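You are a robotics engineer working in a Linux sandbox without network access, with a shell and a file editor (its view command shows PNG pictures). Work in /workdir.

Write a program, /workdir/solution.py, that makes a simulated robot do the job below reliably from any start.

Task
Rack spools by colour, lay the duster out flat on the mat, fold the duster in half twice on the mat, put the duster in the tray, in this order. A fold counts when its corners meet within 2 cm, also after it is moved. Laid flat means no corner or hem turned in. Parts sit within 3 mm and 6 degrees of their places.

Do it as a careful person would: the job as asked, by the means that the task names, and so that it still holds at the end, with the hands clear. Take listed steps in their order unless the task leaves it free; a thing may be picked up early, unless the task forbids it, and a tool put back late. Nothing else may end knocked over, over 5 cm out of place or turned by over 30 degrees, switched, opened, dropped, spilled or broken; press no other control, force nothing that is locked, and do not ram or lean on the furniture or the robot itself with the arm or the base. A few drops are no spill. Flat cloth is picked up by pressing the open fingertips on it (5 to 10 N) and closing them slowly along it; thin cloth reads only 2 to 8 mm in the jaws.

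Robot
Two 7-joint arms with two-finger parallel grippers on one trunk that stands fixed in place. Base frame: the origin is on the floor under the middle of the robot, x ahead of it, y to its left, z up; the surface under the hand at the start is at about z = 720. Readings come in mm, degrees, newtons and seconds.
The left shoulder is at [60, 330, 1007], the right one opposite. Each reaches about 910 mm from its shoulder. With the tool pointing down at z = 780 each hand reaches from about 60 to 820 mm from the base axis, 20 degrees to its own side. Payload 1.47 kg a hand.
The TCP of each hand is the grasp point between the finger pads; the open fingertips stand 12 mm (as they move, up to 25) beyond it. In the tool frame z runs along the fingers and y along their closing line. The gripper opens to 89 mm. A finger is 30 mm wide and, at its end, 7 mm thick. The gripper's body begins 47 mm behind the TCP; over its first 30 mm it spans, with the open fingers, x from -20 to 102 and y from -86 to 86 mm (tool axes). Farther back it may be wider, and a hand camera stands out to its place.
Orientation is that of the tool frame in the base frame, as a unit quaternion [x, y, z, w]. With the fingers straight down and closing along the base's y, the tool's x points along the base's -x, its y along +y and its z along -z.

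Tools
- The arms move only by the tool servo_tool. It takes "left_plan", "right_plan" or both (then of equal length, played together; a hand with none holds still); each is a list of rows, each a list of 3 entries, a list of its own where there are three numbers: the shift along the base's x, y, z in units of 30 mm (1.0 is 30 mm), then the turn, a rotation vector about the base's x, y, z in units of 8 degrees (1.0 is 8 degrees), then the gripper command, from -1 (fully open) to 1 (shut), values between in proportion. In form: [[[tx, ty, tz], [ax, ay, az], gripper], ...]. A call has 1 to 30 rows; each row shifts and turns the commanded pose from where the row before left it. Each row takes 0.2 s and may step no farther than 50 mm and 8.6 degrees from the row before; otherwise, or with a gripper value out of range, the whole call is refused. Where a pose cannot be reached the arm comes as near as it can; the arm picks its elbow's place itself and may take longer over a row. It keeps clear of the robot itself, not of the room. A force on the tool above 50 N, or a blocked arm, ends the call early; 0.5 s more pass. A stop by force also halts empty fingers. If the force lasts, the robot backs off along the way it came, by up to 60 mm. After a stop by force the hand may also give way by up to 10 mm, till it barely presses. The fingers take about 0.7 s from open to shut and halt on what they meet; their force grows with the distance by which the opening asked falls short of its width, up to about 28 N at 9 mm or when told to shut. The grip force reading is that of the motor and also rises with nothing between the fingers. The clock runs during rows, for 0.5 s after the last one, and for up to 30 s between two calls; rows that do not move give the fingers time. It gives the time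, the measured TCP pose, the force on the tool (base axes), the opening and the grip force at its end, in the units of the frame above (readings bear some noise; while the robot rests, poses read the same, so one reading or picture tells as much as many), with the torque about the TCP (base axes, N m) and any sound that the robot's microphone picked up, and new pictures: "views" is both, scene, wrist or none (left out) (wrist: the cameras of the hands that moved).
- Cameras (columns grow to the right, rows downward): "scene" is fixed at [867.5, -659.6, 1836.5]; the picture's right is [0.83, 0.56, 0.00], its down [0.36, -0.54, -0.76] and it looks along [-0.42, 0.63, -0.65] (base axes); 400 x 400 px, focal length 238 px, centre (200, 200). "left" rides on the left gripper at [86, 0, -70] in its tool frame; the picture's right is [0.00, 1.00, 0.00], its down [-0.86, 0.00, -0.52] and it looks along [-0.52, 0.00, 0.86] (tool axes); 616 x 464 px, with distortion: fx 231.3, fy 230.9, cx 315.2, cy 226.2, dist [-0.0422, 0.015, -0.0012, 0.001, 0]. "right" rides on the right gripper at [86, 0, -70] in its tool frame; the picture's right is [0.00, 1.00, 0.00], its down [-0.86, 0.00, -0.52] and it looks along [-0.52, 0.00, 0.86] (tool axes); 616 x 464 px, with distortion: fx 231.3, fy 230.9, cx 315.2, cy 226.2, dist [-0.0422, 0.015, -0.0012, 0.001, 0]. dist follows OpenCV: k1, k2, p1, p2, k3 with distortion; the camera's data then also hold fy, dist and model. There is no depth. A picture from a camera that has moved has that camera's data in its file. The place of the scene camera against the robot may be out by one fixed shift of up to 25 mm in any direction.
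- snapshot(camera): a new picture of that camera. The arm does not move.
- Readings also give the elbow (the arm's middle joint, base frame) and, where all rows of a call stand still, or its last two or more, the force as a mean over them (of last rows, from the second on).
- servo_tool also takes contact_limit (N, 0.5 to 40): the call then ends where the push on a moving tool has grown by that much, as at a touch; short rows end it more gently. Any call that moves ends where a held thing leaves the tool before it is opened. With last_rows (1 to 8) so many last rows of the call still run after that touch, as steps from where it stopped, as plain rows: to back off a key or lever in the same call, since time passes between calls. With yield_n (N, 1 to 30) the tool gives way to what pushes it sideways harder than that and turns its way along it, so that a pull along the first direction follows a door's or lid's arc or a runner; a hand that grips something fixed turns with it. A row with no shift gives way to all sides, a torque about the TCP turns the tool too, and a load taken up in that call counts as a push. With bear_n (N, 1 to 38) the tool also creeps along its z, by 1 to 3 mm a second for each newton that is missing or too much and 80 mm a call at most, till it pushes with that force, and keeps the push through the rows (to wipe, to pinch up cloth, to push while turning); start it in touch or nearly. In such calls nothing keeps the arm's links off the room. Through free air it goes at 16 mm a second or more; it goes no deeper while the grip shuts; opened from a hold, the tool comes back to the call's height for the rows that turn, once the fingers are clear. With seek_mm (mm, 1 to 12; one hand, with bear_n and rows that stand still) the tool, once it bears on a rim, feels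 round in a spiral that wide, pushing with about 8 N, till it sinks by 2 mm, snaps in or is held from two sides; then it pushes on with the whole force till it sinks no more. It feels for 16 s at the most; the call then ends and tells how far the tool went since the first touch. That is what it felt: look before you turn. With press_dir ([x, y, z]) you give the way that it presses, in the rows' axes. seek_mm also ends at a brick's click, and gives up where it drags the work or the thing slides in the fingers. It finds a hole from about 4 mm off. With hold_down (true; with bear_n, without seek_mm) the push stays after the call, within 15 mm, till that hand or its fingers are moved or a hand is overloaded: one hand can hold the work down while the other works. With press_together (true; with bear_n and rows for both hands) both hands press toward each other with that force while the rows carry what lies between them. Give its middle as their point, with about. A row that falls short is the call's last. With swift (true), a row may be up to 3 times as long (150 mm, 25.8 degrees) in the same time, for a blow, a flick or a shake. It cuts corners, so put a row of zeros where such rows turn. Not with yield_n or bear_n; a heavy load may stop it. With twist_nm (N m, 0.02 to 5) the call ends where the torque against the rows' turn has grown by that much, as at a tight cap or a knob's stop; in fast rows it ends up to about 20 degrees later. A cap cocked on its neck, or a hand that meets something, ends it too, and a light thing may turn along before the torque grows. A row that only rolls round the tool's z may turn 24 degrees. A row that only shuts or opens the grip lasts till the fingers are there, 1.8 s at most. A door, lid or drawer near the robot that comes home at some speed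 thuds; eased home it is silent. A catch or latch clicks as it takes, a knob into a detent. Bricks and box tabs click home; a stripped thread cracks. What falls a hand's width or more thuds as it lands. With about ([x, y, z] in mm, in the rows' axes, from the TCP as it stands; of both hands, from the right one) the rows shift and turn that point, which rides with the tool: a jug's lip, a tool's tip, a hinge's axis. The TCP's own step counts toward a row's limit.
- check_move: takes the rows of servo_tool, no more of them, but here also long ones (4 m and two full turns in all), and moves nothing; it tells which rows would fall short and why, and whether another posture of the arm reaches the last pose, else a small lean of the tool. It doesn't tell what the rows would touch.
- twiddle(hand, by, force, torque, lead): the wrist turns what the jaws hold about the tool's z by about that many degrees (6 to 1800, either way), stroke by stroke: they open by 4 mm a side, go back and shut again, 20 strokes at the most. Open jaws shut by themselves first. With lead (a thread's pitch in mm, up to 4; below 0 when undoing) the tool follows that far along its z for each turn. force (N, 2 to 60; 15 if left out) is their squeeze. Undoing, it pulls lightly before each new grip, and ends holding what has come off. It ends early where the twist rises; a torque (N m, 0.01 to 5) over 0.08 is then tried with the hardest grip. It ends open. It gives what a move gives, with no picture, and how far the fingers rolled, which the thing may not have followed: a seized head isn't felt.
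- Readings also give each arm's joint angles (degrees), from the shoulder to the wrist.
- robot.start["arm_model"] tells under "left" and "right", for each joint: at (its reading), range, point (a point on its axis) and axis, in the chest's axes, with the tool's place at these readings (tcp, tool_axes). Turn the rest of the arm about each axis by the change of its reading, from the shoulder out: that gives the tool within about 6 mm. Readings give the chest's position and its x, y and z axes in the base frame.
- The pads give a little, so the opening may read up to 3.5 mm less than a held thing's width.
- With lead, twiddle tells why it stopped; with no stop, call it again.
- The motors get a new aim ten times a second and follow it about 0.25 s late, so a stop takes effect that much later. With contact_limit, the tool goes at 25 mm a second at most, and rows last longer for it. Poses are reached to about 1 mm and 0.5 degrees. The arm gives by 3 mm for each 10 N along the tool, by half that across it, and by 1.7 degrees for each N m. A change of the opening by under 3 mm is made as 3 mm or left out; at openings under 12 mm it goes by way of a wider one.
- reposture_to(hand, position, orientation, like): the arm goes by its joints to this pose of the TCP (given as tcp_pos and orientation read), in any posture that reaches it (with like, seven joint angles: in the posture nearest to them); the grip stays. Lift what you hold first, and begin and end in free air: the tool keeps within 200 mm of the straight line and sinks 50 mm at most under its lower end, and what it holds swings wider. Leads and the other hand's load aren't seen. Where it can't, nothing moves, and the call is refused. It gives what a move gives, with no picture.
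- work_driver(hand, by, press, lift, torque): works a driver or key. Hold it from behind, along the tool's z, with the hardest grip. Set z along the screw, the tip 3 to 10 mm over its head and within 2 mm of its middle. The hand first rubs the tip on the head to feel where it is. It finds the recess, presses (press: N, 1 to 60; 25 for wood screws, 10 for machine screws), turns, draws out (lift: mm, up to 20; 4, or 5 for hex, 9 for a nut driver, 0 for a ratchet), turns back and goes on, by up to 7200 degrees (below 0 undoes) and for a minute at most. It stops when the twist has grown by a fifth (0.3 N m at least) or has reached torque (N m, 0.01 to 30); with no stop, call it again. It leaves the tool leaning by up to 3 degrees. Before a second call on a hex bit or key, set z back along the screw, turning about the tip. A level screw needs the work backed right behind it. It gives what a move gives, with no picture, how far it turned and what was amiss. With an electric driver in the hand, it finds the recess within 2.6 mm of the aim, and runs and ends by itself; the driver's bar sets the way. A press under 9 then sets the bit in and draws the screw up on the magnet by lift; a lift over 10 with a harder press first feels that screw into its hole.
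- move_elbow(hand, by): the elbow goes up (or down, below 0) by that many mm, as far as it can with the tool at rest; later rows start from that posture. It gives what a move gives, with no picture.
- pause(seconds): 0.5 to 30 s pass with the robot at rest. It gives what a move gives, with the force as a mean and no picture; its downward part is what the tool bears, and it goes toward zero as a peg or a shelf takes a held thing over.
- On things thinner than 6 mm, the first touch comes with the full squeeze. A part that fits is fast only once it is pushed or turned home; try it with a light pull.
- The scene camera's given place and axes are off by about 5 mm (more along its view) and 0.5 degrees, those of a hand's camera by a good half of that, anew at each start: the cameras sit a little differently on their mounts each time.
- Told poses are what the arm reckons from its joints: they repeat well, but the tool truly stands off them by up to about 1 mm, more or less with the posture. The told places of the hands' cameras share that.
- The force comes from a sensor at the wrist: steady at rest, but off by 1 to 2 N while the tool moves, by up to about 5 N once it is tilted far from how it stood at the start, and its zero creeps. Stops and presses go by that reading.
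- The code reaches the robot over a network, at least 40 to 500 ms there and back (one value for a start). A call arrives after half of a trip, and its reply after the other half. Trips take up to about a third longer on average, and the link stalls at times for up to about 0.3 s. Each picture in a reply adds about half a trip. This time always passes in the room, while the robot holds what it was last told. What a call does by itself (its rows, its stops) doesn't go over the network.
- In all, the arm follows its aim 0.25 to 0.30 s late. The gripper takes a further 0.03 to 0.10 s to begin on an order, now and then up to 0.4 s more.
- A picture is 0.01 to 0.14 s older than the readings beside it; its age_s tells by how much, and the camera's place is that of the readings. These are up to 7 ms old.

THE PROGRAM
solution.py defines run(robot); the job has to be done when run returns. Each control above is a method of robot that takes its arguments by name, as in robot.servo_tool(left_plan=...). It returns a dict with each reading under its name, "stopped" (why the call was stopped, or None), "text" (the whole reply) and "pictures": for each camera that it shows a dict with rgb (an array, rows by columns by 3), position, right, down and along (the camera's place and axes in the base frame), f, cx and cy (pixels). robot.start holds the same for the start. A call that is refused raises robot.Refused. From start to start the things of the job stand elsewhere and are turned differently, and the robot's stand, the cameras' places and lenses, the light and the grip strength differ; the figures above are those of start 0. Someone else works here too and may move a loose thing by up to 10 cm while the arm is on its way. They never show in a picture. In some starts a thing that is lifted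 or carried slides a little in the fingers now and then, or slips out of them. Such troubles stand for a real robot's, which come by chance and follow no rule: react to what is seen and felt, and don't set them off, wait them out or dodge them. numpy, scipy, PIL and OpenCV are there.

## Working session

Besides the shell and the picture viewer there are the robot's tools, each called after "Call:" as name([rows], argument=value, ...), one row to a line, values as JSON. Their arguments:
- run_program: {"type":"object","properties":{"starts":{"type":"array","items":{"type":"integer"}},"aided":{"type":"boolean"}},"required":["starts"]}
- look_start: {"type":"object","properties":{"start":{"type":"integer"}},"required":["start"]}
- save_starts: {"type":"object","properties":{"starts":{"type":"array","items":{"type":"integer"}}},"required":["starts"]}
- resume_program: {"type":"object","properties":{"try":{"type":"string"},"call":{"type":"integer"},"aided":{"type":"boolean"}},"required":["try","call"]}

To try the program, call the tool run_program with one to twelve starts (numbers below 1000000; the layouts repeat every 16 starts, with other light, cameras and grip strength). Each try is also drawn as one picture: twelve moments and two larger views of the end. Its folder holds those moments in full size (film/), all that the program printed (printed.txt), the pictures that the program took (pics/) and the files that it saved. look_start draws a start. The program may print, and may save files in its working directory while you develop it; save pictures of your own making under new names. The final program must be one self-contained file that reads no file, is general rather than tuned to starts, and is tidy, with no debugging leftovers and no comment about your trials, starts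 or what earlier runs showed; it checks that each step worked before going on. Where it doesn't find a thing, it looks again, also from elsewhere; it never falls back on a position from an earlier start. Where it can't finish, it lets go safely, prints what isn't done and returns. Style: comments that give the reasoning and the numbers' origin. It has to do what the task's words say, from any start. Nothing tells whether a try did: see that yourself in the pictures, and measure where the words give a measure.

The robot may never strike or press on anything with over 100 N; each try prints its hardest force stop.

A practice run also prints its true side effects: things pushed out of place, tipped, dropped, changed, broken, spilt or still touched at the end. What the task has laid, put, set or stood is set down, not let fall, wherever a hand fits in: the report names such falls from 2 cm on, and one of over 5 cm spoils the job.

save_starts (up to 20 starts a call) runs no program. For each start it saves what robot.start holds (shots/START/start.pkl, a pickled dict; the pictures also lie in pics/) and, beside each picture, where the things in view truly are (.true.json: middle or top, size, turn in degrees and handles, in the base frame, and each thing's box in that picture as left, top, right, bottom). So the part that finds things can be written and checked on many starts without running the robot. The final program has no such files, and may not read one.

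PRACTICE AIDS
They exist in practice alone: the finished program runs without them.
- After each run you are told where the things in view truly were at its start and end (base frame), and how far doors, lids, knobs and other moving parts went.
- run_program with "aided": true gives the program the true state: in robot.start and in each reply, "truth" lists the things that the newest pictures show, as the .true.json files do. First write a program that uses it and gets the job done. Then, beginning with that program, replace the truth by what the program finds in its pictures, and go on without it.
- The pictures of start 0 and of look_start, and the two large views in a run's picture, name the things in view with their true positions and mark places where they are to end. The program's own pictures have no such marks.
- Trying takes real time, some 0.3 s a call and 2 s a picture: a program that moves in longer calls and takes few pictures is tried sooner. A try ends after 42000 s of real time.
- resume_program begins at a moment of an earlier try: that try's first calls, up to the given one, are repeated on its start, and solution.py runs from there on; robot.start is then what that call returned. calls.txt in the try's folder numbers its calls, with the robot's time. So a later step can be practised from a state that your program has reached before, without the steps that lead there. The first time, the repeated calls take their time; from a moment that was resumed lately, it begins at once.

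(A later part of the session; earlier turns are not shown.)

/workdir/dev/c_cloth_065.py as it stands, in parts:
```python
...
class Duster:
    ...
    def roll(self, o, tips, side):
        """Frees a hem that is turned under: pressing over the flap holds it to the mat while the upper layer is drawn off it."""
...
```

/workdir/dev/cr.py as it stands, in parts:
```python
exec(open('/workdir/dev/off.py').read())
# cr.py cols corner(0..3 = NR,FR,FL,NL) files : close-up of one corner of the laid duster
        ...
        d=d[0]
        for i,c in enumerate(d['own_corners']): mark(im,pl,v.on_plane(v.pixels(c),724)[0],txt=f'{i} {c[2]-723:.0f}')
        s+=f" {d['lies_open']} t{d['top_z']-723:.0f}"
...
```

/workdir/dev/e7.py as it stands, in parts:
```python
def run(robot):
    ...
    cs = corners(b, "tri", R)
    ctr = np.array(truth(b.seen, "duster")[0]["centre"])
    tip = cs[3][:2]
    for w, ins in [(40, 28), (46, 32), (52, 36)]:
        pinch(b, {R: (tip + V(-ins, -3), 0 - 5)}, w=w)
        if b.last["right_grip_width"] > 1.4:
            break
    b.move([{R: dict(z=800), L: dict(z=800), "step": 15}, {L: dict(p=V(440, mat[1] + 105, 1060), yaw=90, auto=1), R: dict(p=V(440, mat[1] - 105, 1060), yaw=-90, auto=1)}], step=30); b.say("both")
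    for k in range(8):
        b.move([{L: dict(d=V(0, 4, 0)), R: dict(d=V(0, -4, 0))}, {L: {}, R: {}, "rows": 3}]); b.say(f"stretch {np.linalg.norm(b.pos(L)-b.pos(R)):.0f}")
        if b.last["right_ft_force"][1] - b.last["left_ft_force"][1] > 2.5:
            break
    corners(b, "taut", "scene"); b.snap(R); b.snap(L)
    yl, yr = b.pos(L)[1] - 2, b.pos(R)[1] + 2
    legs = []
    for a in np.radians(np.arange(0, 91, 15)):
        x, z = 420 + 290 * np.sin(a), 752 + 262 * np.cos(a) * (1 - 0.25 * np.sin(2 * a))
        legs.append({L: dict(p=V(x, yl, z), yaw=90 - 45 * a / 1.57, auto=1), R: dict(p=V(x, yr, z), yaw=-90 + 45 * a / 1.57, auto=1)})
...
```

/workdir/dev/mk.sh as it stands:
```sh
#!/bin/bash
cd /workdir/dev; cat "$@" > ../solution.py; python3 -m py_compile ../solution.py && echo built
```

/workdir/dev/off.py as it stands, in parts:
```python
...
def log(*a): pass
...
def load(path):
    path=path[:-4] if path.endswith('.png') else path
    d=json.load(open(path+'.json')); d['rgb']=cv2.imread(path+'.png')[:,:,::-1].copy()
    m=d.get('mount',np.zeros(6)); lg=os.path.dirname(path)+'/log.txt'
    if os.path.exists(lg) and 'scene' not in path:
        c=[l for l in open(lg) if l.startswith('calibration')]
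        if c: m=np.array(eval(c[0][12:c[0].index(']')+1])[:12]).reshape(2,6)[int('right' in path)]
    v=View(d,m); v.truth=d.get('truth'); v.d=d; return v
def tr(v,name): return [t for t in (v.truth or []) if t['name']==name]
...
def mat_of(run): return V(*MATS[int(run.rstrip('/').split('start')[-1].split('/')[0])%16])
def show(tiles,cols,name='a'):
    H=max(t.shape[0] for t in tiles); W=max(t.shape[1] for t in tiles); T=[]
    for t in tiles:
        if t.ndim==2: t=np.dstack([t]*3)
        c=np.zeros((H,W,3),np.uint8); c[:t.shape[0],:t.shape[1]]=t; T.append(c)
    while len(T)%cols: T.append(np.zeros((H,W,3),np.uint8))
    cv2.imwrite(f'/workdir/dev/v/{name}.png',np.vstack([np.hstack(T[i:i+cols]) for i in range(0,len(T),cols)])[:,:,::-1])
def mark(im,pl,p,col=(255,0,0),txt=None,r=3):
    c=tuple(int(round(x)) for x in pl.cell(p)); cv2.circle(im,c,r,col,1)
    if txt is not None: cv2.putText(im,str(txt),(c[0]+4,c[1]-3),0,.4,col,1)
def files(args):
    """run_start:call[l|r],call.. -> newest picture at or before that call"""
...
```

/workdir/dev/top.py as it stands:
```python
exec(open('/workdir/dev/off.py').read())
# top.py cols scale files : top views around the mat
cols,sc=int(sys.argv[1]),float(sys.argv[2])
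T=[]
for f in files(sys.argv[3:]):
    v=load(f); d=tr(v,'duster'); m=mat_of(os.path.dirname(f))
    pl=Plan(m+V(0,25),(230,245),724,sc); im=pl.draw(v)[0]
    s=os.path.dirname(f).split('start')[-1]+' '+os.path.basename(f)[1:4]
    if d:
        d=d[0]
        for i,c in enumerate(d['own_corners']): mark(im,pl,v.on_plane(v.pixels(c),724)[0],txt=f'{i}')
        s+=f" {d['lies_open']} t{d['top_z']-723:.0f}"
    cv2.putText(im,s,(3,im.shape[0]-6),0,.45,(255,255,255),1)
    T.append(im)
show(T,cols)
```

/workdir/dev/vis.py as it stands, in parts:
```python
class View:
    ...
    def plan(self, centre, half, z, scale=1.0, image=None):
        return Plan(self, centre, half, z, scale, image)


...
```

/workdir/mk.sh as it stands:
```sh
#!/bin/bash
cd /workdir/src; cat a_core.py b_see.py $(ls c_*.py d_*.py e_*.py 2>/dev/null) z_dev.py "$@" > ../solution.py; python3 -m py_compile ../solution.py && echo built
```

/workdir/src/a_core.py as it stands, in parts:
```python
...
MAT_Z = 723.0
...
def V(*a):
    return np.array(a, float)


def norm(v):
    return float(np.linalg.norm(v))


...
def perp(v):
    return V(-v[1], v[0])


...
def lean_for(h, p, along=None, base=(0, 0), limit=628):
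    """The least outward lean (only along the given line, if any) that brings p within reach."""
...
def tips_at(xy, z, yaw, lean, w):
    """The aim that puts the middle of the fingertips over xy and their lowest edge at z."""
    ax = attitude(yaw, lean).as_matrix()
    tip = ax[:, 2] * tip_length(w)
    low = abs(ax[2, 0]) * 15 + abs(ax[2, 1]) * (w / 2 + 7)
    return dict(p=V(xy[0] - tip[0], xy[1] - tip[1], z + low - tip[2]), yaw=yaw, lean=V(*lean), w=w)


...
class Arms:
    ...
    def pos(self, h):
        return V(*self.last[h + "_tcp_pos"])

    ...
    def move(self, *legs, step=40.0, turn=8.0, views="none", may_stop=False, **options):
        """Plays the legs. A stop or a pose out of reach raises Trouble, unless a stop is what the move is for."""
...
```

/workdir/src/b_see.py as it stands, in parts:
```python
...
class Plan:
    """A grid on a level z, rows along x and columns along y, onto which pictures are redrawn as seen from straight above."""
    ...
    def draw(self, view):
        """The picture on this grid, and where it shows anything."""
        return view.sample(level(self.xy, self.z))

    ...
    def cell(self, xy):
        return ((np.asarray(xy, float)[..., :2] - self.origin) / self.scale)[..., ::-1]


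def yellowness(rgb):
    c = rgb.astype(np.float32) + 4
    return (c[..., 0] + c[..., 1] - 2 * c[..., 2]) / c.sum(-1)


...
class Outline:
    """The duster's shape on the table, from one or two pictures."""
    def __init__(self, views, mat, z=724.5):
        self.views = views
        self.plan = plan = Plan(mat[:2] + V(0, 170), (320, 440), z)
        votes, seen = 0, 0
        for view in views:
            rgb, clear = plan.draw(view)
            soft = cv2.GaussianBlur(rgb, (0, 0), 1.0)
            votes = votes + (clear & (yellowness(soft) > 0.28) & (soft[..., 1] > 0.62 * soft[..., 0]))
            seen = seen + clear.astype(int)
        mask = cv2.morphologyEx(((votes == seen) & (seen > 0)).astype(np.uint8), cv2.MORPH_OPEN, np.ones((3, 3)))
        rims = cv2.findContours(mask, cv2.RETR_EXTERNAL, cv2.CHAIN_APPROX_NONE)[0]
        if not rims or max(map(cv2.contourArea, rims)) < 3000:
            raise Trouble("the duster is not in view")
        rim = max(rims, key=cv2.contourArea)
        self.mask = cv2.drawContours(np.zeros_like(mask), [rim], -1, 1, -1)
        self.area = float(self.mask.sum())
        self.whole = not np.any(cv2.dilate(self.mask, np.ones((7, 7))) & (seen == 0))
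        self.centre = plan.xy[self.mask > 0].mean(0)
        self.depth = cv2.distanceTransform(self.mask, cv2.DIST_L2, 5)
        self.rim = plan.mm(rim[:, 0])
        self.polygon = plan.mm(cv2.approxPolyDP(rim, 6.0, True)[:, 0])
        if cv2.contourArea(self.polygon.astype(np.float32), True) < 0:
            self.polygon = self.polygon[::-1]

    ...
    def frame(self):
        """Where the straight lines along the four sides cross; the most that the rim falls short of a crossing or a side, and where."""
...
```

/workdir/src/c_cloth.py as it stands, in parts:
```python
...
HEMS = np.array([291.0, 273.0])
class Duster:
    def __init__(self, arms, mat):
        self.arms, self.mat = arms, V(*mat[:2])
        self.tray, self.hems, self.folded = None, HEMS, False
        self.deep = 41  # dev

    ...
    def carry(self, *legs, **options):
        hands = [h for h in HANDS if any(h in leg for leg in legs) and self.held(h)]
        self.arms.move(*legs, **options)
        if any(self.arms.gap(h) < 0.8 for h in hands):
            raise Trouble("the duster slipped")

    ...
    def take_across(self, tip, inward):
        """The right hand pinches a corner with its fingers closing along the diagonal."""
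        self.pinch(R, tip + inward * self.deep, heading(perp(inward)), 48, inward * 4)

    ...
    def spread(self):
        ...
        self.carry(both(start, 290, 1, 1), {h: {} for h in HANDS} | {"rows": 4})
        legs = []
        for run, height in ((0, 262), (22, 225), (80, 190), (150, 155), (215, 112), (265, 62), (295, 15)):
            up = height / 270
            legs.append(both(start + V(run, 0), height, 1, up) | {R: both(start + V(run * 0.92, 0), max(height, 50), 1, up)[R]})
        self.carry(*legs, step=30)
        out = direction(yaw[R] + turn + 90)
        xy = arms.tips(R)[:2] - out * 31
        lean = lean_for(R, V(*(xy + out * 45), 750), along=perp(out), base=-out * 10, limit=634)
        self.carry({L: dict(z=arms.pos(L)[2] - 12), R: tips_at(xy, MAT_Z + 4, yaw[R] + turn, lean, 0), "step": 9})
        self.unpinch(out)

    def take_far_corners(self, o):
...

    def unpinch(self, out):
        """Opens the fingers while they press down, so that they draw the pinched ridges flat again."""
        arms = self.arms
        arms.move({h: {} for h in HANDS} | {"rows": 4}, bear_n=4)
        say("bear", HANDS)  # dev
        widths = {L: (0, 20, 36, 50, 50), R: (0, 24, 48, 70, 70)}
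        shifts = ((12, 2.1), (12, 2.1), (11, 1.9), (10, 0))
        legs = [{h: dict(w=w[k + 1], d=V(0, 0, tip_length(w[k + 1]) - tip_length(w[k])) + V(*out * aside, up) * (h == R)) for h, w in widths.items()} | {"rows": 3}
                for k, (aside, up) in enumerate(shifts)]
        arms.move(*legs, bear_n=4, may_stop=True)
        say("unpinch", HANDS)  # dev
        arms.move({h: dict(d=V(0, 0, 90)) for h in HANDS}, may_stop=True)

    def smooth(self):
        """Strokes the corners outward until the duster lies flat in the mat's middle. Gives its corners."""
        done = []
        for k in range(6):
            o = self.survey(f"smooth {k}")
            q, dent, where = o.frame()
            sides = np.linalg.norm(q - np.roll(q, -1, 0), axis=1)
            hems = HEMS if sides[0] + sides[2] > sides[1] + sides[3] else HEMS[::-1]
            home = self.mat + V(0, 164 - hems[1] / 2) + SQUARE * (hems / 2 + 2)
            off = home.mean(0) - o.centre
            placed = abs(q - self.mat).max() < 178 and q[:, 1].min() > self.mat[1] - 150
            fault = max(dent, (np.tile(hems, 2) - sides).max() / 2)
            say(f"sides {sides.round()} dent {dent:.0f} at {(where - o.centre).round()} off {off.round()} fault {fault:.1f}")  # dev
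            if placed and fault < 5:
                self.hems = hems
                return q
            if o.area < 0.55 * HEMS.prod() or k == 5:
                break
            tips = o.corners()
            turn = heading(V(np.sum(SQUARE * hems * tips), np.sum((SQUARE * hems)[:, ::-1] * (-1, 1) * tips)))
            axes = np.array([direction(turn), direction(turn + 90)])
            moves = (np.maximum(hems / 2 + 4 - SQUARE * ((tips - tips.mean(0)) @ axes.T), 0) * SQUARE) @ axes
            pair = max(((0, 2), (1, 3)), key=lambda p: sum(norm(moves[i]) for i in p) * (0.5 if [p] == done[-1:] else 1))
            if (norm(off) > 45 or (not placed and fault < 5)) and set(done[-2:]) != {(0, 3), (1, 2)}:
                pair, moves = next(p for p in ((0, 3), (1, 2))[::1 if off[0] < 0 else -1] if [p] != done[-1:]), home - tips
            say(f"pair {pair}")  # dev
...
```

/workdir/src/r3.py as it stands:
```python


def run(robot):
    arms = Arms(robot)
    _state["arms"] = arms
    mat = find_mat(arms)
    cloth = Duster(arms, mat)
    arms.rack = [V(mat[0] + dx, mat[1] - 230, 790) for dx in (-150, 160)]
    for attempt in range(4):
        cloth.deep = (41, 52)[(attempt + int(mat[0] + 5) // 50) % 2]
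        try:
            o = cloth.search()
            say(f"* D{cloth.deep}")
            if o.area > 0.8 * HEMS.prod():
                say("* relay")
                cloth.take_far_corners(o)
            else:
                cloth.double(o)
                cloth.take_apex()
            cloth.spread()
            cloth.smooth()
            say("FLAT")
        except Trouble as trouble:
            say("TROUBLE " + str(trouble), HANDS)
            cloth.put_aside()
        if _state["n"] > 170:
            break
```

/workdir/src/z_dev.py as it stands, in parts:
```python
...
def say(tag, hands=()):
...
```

```bash
cd /workdir; python3 dev/sm.py 088 | cut -c1-300; grep -h unpinch runs/088_start{0,3,2}/log.txt | head -6 | cut -c1-200
```

```text
== 0:
  @10 .26 * D41 g2.1 len371 g2.4 span396 tri@42 adv62 g2.8 @67=.96/f35 p13 @74=1.0/f3 FLAT
  @80 1.0 * D52 * relay g2.8 g2.4 @103=.91/f43 p13 @110=.89/f46 p03 @117=.94/f18 p02 @124=.96/f19 p13 @132=.98/f6 p02 @139=.99/f4 FLAT
  @145 .99 * D41 * relay g2.1 g3.1 @168=.97/f27 p13 @175=1.0/f4 FLAT
== 1:
  @10 .31 * D52 g2.3 len354 g2.7 span396 tri@42 adv58 g2.0 @68=.94/f55 p13 @75=1.0/f2 FLAT
  @81 1.0 * D41 * relay g3.1 g2.7 @104=.91/f39 p13 @111=1.0/f4 FLAT
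  @117 1.0 * D52 * relay g2.7 g2.0 @140=.95/f55 p13 @147=1.0/f2 FLAT
  @153 1.0 * D41 * relay g3.1 g2.0 @177=.94/f13 p13 @184=.99/f13 p02 @191=.99/f12 p13 @198=1.0/f13 p13 @205=1.0/f13 p02 @212=1.0/f14 X(duster does not come flat)
== 2:
  @9 .28 * D52 g1.9 len318 g10.9 span356 len375 !52 stopped in row 2 (left hand): the held thing left the to g1.6 len367 g2.9 span390 tri@75 adv31 adv75 g1.9 @108=.86/f48 p13 @115=.99/f9 p02 ~120 R 15 7 ~121 R 8 8 @122=.96/f44 p13 @129=1.0/f6 p02 @136=1.0/f4 p03 @143=1.0/f4 FLAT
  @148 1.0 * D41 * relay g1.9 g3.8 @171=.92/f49 p13 @178=1.0/f4 FLAT
== 3:
  @10 .24 * D41 g2.0 len382 g2.8 span402 tri@43 adv57 g2.0 @69=.97/f42 p13 @76=.97/f42 p02 @83=1.0/f5 p13 @90=1.0/f3 FLAT
  @96 1.0 * D52 * relay g3.1 g2.5 @119=.93/f15 p13 @126=1.0/f3 FLAT
  @132 1.0 * D41 * relay g2.0 g2.8 @155=.98/f5 FLAT
  @161 .98 * D52 * relay g2.0 g2.0 @184=.91/f29 p13 @191=.91/f29 p13 @198=1.0/f4 FLAT
== 4:
  @10 .29 * D41 g2.0 len383 g2.4 span395 tri@42 adv54 g2.0 @67=.97/f6 p13 @74=1.0/f3 FLAT
  @81 1.0 * D52 * relay g2.4 g2.0 @104=.94/f12 p13 @111=1.0/f3 FLAT
  @117 1.0 * D41 * relay g5.6 g2.4 @140=.89/f58 p13 @147=.97/f19 p02 @154=.98/f39 p13 @161=.99/f17 p02 @168=.99/f18 p13 @175=.99/f19 X(duster does not come flat)
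== 5:
  @9 .31 * D41 g1.2 g2.5 len370 g2.5 span387 tri@46 adv64 g2.5 @71=.92/f45 p13 @78=.94/f43 p02 @85=.96/f32 p13 @92=.99/f5 p03 @99=.99/f3 FLAT
  @105 .99 * D52 * relay g2.0 g2.0 @129=.9/f76 p13 @136=.89/f24 p02 @143=.93/f36 p13 @150=.88/f35 p03 @157=.93/f30 p13 @164=.84/f44 X(duster does not come flat)
  @172 .84 * D41 * relay g2.5 g2.8 @195=.87/f43 p13 @202=.89/f28 p02 @209=.93/f31 p13 @216=.89/f26 p02 @223=.92/f17 p13 @230=.93/f27 X(duster does not come flat)
== 6:
  @9 .27 * D52 g2.4 len384 g2.8 span394 tri@41 adv37 adv54 g2.4 @73=.82/f47 p13 @80=.98/f12 p02 ~85 R 11 6 ~86 R 7 7 @87=1.0/f5 p13 @94=1.0/f3 FLAT
  @100 1.0 * D41 * relay g2.0 g2.4 @123=.88/f56 p13 @130=1.0/f31 p02 @137=1.0/f33 p13 @144=1.0/f34 p02 @151=1.0/f41 p13 @158=1.0/f41 X(duster does not come flat)
  @166 1.0 * D52 * relay g2.8 g2.8 @189=.86/f42 p13 @196=.94/f38 p13 @203=.96/f34 p13 @210=.89/f49 p02 @217=.91/f48 p13 @224=.91/f46 X(duster does not come flat)
== 7:
  @9 .31 * D41 g2.0 len368 g2.3 span396 tri@42 adv59 g2.0 @68=.82/f61 p13 @75=.84/f41 p02 @82=.85/f42 p13 @89=.87/f41 p02 @96=.86/f39 p13 @103=.87/f38 X(duster does not come flat)
  @111 .87 * D52 * relay g2.0 g2.0 @135=.88/f48 p13 @142=1.0/f4 FLAT
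  @148 1.0 * D41 * relay g2.0 g2.0 @171=.97/f44 p13 @178=1.0/f7 p02 @185=1.0/f6 p13 @192=1.0/f6 p02 @199=1.0/f4 FLAT
== 8:
  @10 .29 * D41 g2.0 len326 g2.5 span394 tri@42 adv61 g2.5 @68=.96/f54 p13 @75=1.0/f3 FLAT
  @81 1.0 * D52 * relay g2.5 g2.8 @104=.93/f43 p13 @111=1.0/f3 FLAT
  @117 1.0 * D41 * relay g2.0 g3.9 @140=.91/f38 p13 @147=1.0/f5 p02 @154=1.0/f4 FLAT
  @160 1.0 * D52 * relay g2.0 g2.0 @184=.91/f31 p13 @191=.99/f6 p02 @198=.99/f8 p13 @205=1.0/f8 p02 @212=1.0/f11 p13 @219=.99/f11 X(duster does not come flat)
== 10:
  @9 .27 * D41 g2.4 len339 g2.4 span400 tri@41 adv52 g2.4 @67=.71/f49 p13 @74=.97/f15 p02 @81=.97/f13 p13 ~86 R 25 8 @88=.99/f8 p02 @95=.99/f45 p13 @102=1.0/f46 X(duster does not come flat)
  @110 1.0 * D52 * relay g10.4 g2.4 @133=.92/f51 p13 @140=.97/f11 p02 ~145 R 9 5 ~146 R 5 5 @147=.97/f21 p13 @154=.98/f23 p02 ~159 R 6 6 ~160 R 5 5 @161=.98/f27 p13 @168=.99/f26 X(duster does not come flat)
  @176 .99 * D41 * relay g2.8 g2.8 @200=.94/f19 p02 @207=.96/f14 p13 @214=1.0/f5 p02 @221=1.0/f4 FLAT
== 11:
  @9 .3 * D52 g2.0 len368 g7.9 span390 tri@41 adv55 g2.0 @67=.93/f59 p13 @74=1.0/f5 FLAT
  @80 1.0 * D41 * relay g6.8 g2.3 @103=.9/f48 p13 @110=.9/f49 p13 @117=.98/f37 p13 @124=.95/f31 p02 @131=.96/f36 p13 @138=.95/f26 X(duster does not come flat)
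  @146 .95 * D52 * relay g1.6 g2.0 @169=.96/f26 p13 @176=.95/f34 p13 @183=.95/f26 p02 @190=.98/f28 p13 @197=1.0/f29 p13 @204=.98/f22 X(duster does not come flat)
== 14:
  @10 .27 * D41 g2.0 len326 g3.7 span338 len363 g2.4 len302 g3.1 span317 len296 g7.1 len257 g2.0 len315 g2.4 span351 tri@121 adv65 g2.0 @147=.85/f48 p02 @154=.81/f46 p13 @161=.86/f27 p02 @168=.81/f25 p13 @175=.9/f18 p02 @182=.89/f22 X(duster does not come flat)
[65 t=170] unpinch | l [738, 171, 747] y219 l3,-0 F[-0.5, -0.7, 4.5] g50.4 | r [716, -45, 746] y-129 l-3,13 F[-0.7, 1.8, 1.5] g70.0
[101 t=261] unpinch | l [737, 172, 746] y224 l3,-0 F[-0.5, -0.4, 4.7] g50.4 | r [716, -57, 748] y-130 l-4,11 F[-0.5, 1.7, 1.6] g70.0
[166 t=410] unpinch | l [738, 170, 746] y225 l3,-0 F[-0.2, -0.5, 4.6] g50.4 | r [715, -59, 742] y-128 l-3,12 F[-0.8, 0.8, 1.5] g71.0
[66 t=170] unpinch | l [638, 121, 747] y222 l3,-0 F[-0.2, 0.1, 4.3] g50.4 | r [617, -98, 746] y-127 l-8,6 F[-1.5, 0.6, 1.7] g70.3
[117 t=280] unpinch | l [637, 122, 747] y234 l3,0 F[0.5, 0.3, 3.5] g50.1 | r [615, -109, 742] y-134 l-7,7 F[-1.2, 0.2, 2.4] g71.1
[153 t=363] unpinch | l [638, 122, 746] y228 l3,-0 F[0.5, -0.2, 3.8] g50.4 | r [614, -109, 743] y-136 l-7,7 F[-1.2, 0.7, 2.0] g70.8
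```

```bash
cd /workdir && python3 dev/top.py 6 2.0 088s0:67r,103r,168r 088s1:68r,104r,140r,177r 088s2:171r 088s3:69r,119r,184r 088s4:140r 088s5:71r,129r 088s6:73r,123r 088s7:68r,135r,171r 088s8:68r,184r 088s10:67r 088s11:67r,103r
```

```text
(no output)
```

View /workdir/dev/v/a.png

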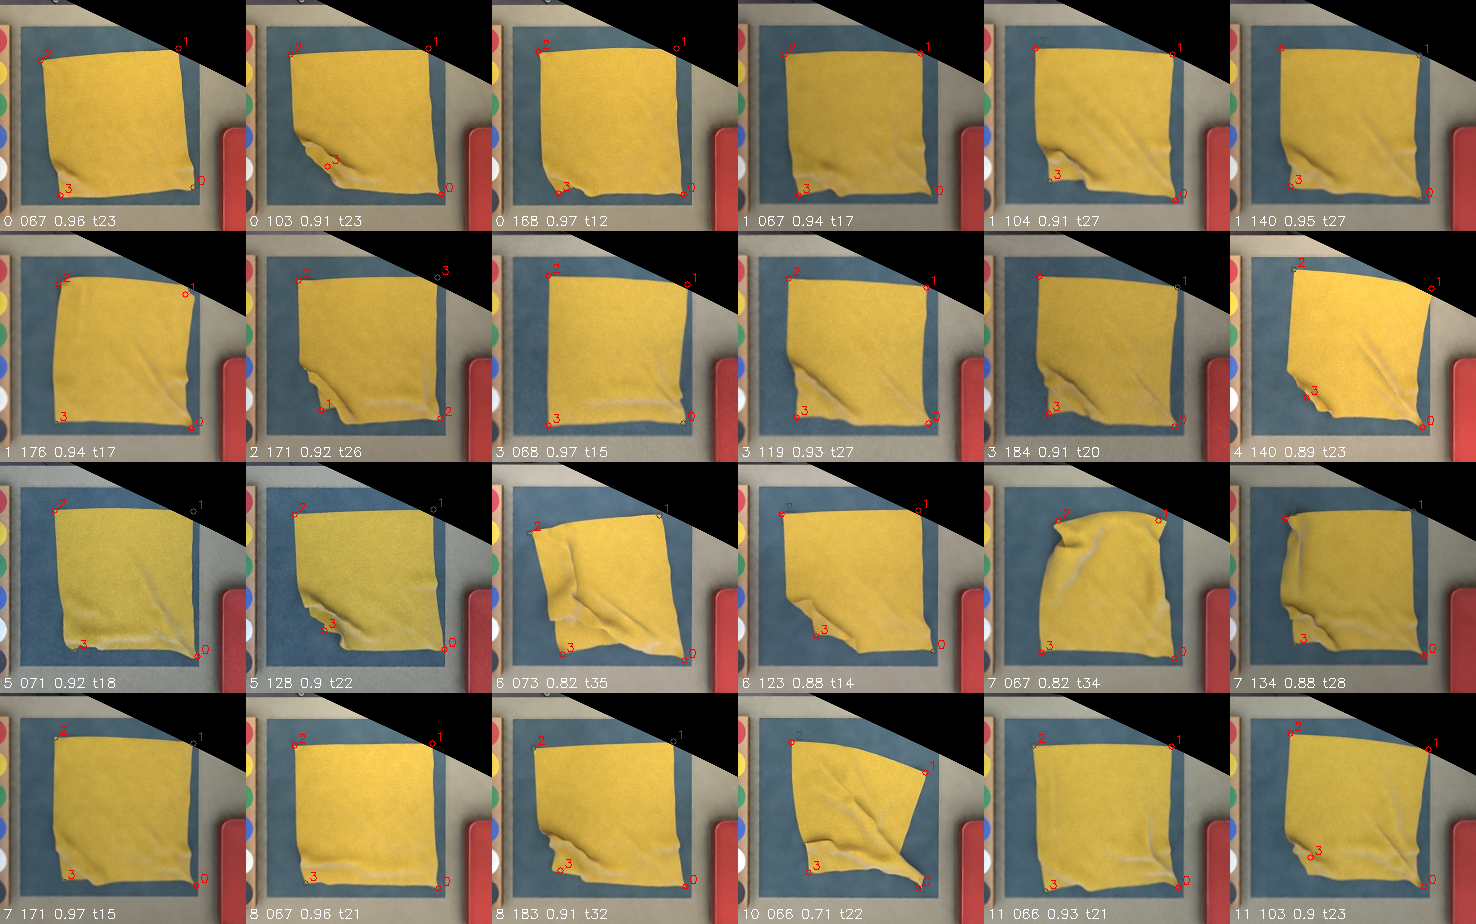

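```bash
cd /workdir && cat > dev/ol.py <<'P'
exec(open('/workdir/dev/off.py').read())
# ol.py cols scale run:call,.. : survey outline with the frame
cols,sc=int(sys.argv[1]),float(sys.argv[2])
T=[]
for a in sys.argv[3:]:
  r,cs=a.split(':')
  for c in cs.split(','):
    fl,fr=files([f'{r}:{c}l,{c}r']); vs=[load(fl),load(fr)]; m=mat_of(os.path.dirname(fl))
    o=Outline(vs,m); q,dent,where=o.frame()
    pl=Plan(m+V(0,25),(190,190),724,sc); a,ca=pl.draw(vs[0]); b,cb=pl.draw(vs[1])
    im=np.where((pl.xy[...,1]>m[1]+25)[...,None],a,b).copy()
    cv2.polylines(im,[pl.cell(o.rim).round().astype(np.int32)],True,(255,255,255),1)
    cv2.polylines(im,[pl.cell(q).round().astype(np.int32)],True,(0,0,0),1)
    mark(im,pl,where,(255,0,255),r=5)
    d=tr(vs[0],'duster')[0]
    for i,k in enumerate(d['own_corners']): mark(im,pl,k[:2],txt=f'{i} {k[2]-723:.0f}')
    cv2.putText(im,f"{r[3:]} {c} {d['lies_open']} t{d['top_z']-723:.0f} d{dent:.0f}",(3,im.shape[0]-6),0,.45,(255,255,255),1)
    T.append(im)
show(T,cols)
P
python3 dev/ol.py 5 1.25 088s3:69,76 088s8:68,219 088s6:130,158 088s10:88,95,168 088s1:212 088s4:175 088s11:197 088s2:122 088s7:103 088s5:230
```

```text
(no output)
```

View /workdir/dev/v/a.png

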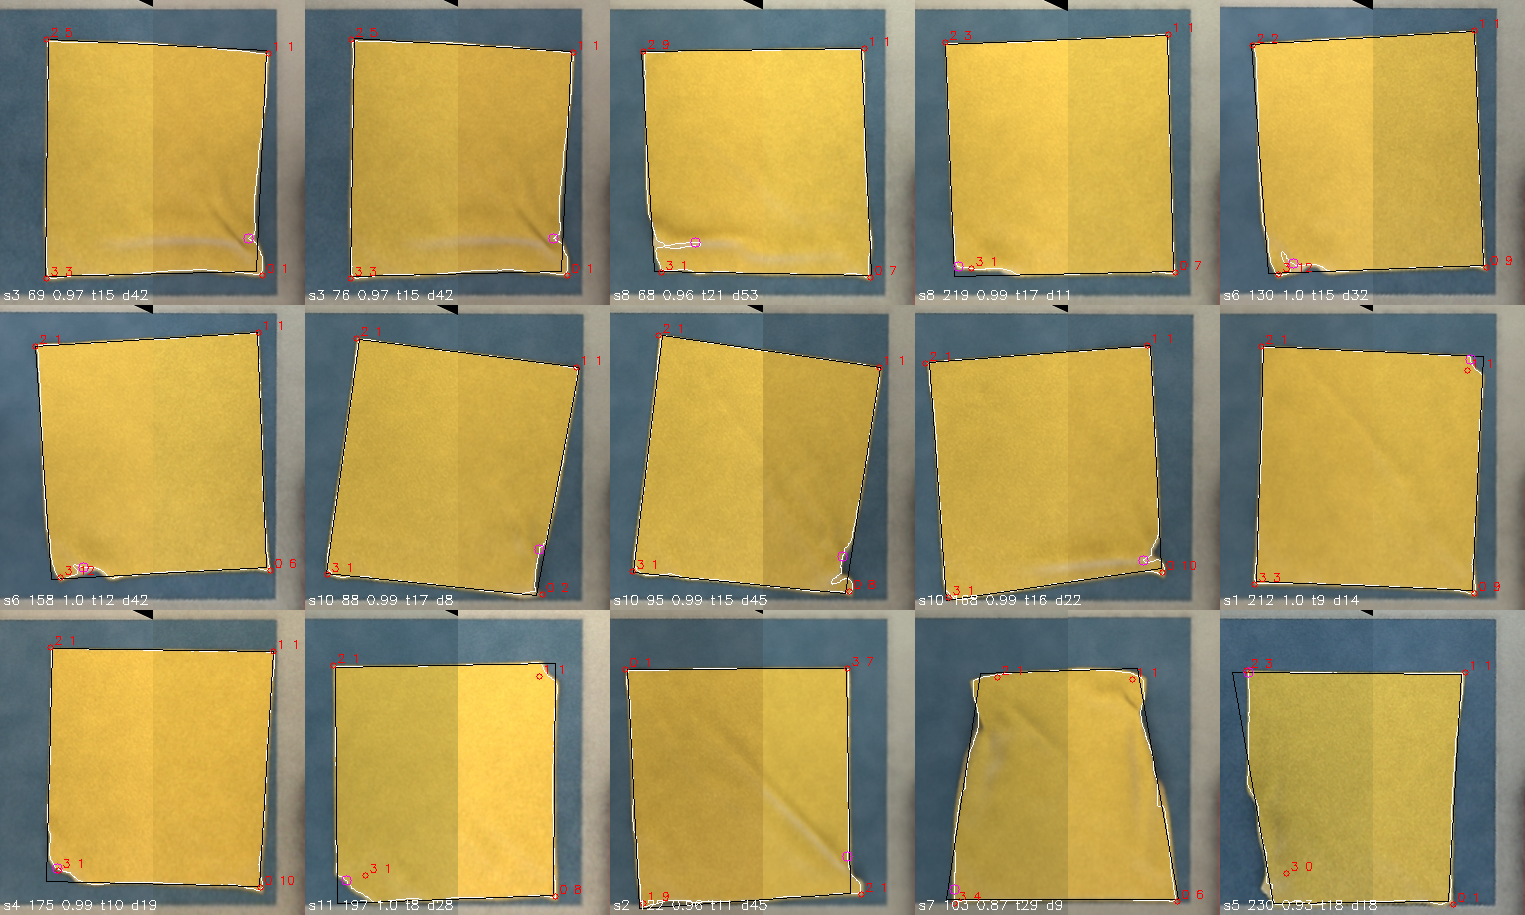

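```bash
cd /workdir && python3 - <<'P'
s=open('src/b_see.py').read()
s=s.replace('''        votes, seen = 0, 0
        for view in views:
            rgb, clear = plan.draw(view)
            soft = cv2.GaussianBlur(rgb, (0, 0), 1.0)
            votes = votes + (clear & (yellowness(soft) > 0.28) & (soft[..., 1] > 0.62 * soft[..., 0]))
''','''        votes, seen = 0, 0
        on_mat = abs(plan.xy - mat[:2]).max(-1) < 176
        for view in views:
            rgb, clear = plan.draw(view)
            soft = cv2.GaussianBlur(rgb, (0, 0), 1.0)
            yellow = yellowness(soft)
            sheen = cv2.erode(((yellow > 0.28) | (on_mat & (yellow > 0.05))).astype(np.uint8), np.ones((5, 5))) > 0
            votes = votes + (clear & ((yellow > 0.28) | sheen) & (soft[..., 1] > 0.62 * soft[..., 0]))
''')
open('src/b_see.py','w').write(s)
P
cat > /tmp/fa.py <<'P'
exec(open('/workdir/dev/off.py').read())
import re
from multiprocessing import Pool
jobs=[]
for run in sys.argv[1:]:
  for d in sorted(glob.glob(f'runs/{run}_start*')):
    for l in open(d+'/log.txt'):
        m=re.match(r'\[(\d+) t=\d+\] LOOK smooth.* open ([\d.]+)',l)
        if m and float(m.group(2))>=0.96: jobs.append((d,int(m.group(1))))
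def f(j):
    d,c=j; r=os.path.basename(d).replace('_start','s')
    vs=[load(x) for x in files([f'{r}:{c}l,{c}r'])]; m=mat_of(d)
    o=Outline(vs,m); q,dent,where=o.frame()
    sides=np.linalg.norm(q-np.roll(q,-1,0),axis=1); hems=HEMS if sides[0]+sides[2]>sides[1]+sides[3] else HEMS[::-1]
    fault=max(dent,(np.tile(hems,2)-sides).max()/2)
    t=tr(vs[0],'duster')[0]; C=np.array(t['own_corners'])
    gap=[np.linalg.norm(C[:,:2]-k,axis=1).min() for k in q]
    ts=np.linalg.norm(C-np.roll(C,-1,0),axis=1)
    return (round(fault,1),r,c,round(dent),'corner' if np.linalg.norm(q-where,axis=1).min()<dent+4 else 'side',t['lies_open'],int(t['top_z']-723),'gap',int(max(gap)),'short',int((V(296,276,296,276)-ts).max()),'z',int(C[:,2].max()-723))
R_=sorted(Pool(8).map(f,jobs))
for x in R_:
    if 4.4<x[0]<15: print(*x)
print(len(R_), 'max gap below 4.4:', max(x[8] for x in R_ if x[0]<=4.4))
P
nproc; python3 /tmp/fa.py 086 088
```

```text
2
4.5 088s2 129 4 side 1.0 9 gap 5 short 2 z 9
4.6 086s2 111 5 corner 0.99 11 gap 7 short 10 z 11
4.6 088s10 214 5 corner 1.0 10 gap 4 short 5 z 10
4.6 088s8 147 5 side 1.0 7 gap 3 short 3 z 7
4.9 088s2 122 5 side 0.96 11 gap 12 short 12 z 9
5.0 086s11 161 5 corner 1.0 9 gap 4 short 2 z 9
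5.2 086s11 154 5 corner 1.0 12 gap 5 short 4 z 12
5.3 088s3 155 5 side 0.98 9 gap 5 short 12 z 5
5.4 086s11 111 5 side 1.0 13 gap 8 short 9 z 13
5.5 086s7 148 5 corner 1.0 16 gap 9 short 14 z 16
5.5 088s8 191 3 side 0.99 17 gap 19 short 18 z 7
5.7 088s3 83 6 side 1.0 11 gap 5 short 7 z 4
5.9 088s4 67 6 side 0.97 19 gap 6 short 17 z 19
6.0 088s7 185 6 corner 1.0 9 gap 9 short 4 z 5
6.1 088s7 192 6 side 1.0 9 gap 9 short 5 z 5
6.3 088s7 178 6 corner 1.0 12 gap 10 short 6 z 12
6.7 088s3 69 7 side 0.97 15 gap 7 short 17 z 5
6.7 088s8 198 7 side 0.99 18 gap 15 short 14 z 6
6.8 088s0 132 7 corner 0.98 9 gap 10 short 14 z 9
6.8 088s3 76 6 side 0.97 15 gap 7 short 16 z 5
7.4 088s10 88 7 side 0.99 17 gap 8 short 9 z 2
7.4 088s8 205 7 corner 1.0 17 gap 21 short 19 z 7
8.4 086s4 208 8 corner 0.98 8 gap 22 short 32 z 4
8.8 088s10 161 9 side 0.98 17 gap 5 short 13 z 9
8.8 088s10 168 9 side 0.99 16 gap 5 short 11 z 10
9.2 088s2 115 9 side 0.99 18 gap 12 short 22 z 9
9.6 088s10 154 10 side 0.98 17 gap 6 short 14 z 10
9.6 088s8 212 10 side 1.0 17 gap 19 short 15 z 6
9.7 086s1 189 10 side 0.98 17 gap 9 short 17 z 6
9.8 088s6 80 10 side 0.98 18 gap 9 short 15 z 18
10.2 086s3 90 10 side 0.98 14 gap 13 short 13 z 3
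10.2 086s6 207 10 corner 0.99 14 gap 20 short 16 z 14
10.3 086s0 103 10 side 0.97 12 gap 6 short 16 z 1
10.3 086s4 201 10 corner 0.98 21 gap 27 short 30 z 9
10.6 088s10 81 11 side 0.97 15 gap 6 short 14 z 1
10.8 088s6 158 11 corner 1.0 12 gap 15 short 12 z 12
10.9 088s10 74 11 side 0.97 16 gap 7 short 15 z 1
11.0 088s8 219 11 corner 0.99 17 gap 24 short 20 z 7
11.4 088s1 191 11 corner 0.99 10 gap 24 short 20 z 10
12.2 088s1 184 12 corner 0.99 17 gap 25 short 31 z 17
12.3 088s6 137 12 corner 1.0 15 gap 18 short 12 z 12
12.4 086s3 83 12 corner 0.97 14 gap 15 short 20 z 5
12.6 088s6 144 13 corner 1.0 15 gap 17 short 12 z 12
12.6 088s6 151 13 corner 1.0 14 gap 17 short 11 z 12
12.8 088s1 198 13 corner 1.0 11 gap 26 short 19 z 11
13.2 088s6 130 13 corner 1.0 15 gap 18 short 15 z 12
13.3 086s1 89 13 corner 1.0 7 gap 24 short 16 z 5
13.3 088s1 205 13 corner 1.0 11 gap 26 short 18 z 11
13.5 088s1 212 13 corner 1.0 9 gap 25 short 16 z 9
13.7 086s0 67 14 side 0.96 18 gap 15 short 19 z 3
14.0 086s1 82 14 corner 0.98 9 gap 25 short 24 z 9
14.1 086s8 104 14 side 0.97 16 gap 12 short 14 z 9
14.1 088s8 68 14 corner 0.96 21 gap 16 short 18 z 9
121 max gap below 4.4: 10
```

```bash
cd /workdir && python3 - <<'P'
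s=open('src/c_cloth.py').read()
s=s.replace("tip + inward * self.deep,","tip + inward * 52,").replace("self.deep = 41  # dev","self.tilt = 0  # dev")
s=s.replace('''        lean = lean_for(R, V(*(xy + out * 45), 750), along=perp(out), base=-out * 10, limit=634)
        self.carry({L: dict(z=arms.pos(L)[2] - 12), R: tips_at(xy, MAT_Z + 4, yaw[R] + turn, lean, 0), "step": 9})
        self.unpinch(out)
''','''        lean = lean_for(R, V(*xy, 750), base=out * self.tilt)
        self.carry({L: dict(z=arms.pos(L)[2] - 12), R: tips_at(xy, MAT_Z + 5, yaw[R] + turn, lean, 0), "step": 9})
        arms.move({R: dict(w=30, d=V(0, 0, 4)), "rows": 3}, {R: dict(d=V(*-out * self.tilt, 60)), "step": 15}, may_stop=True)
        self.unpinch(L)
''')
a=s.index("    def unpinch"); b=s.index("    def smooth")
s=s[:a]+'''    def unpinch(self, h):
        """Opens the fingers while they press down, so that they draw the pinched ridge flat again."""
        self.arms.move({h: {}, "rows": 3}, bear_n=5)
        self.arms.move({h: dict(w=36, d=V(0, 0, -2.2)), "rows": 4}, {h: dict(w=50, d=V(0, 0, -2.3)), "rows": 3}, may_stop=True)
        say("unpinch", HANDS)  # dev
        self.arms.move({h: dict(d=V(0, 0, 90))}, may_stop=True)

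'''+s[b:]
s=s.replace("        done = []\n","        done, faults = [], []\n")
s=s.replace("            if o.area < 0.55 * HEMS.prod() or k == 5:\n","            faults.append(fault)\n            if o.area < 0.55 * HEMS.prod() or k == 7 or (k > 2 and fault > max(0.8 * faults[-3], 6.5)):\n").replace("for k in range(6):\n            o = self.survey","for k in range(8):\n            o = self.survey")
open('src/c_cloth.py','w').write(s)
s=open('src/r3.py').read()
s=s.replace("cloth.deep = (41, 52)","cloth.tilt = (0, 20)").replace("D{cloth.deep}","T{cloth.tilt}")
open('src/r3.py','w').write(s)
P
grep -n "range(8)" src/c_cloth.py; ./mk.sh r3.py && cp src/c_cloth.py dev/c_cloth_089.py
```

```text
310:        for k in range(8):
built
```

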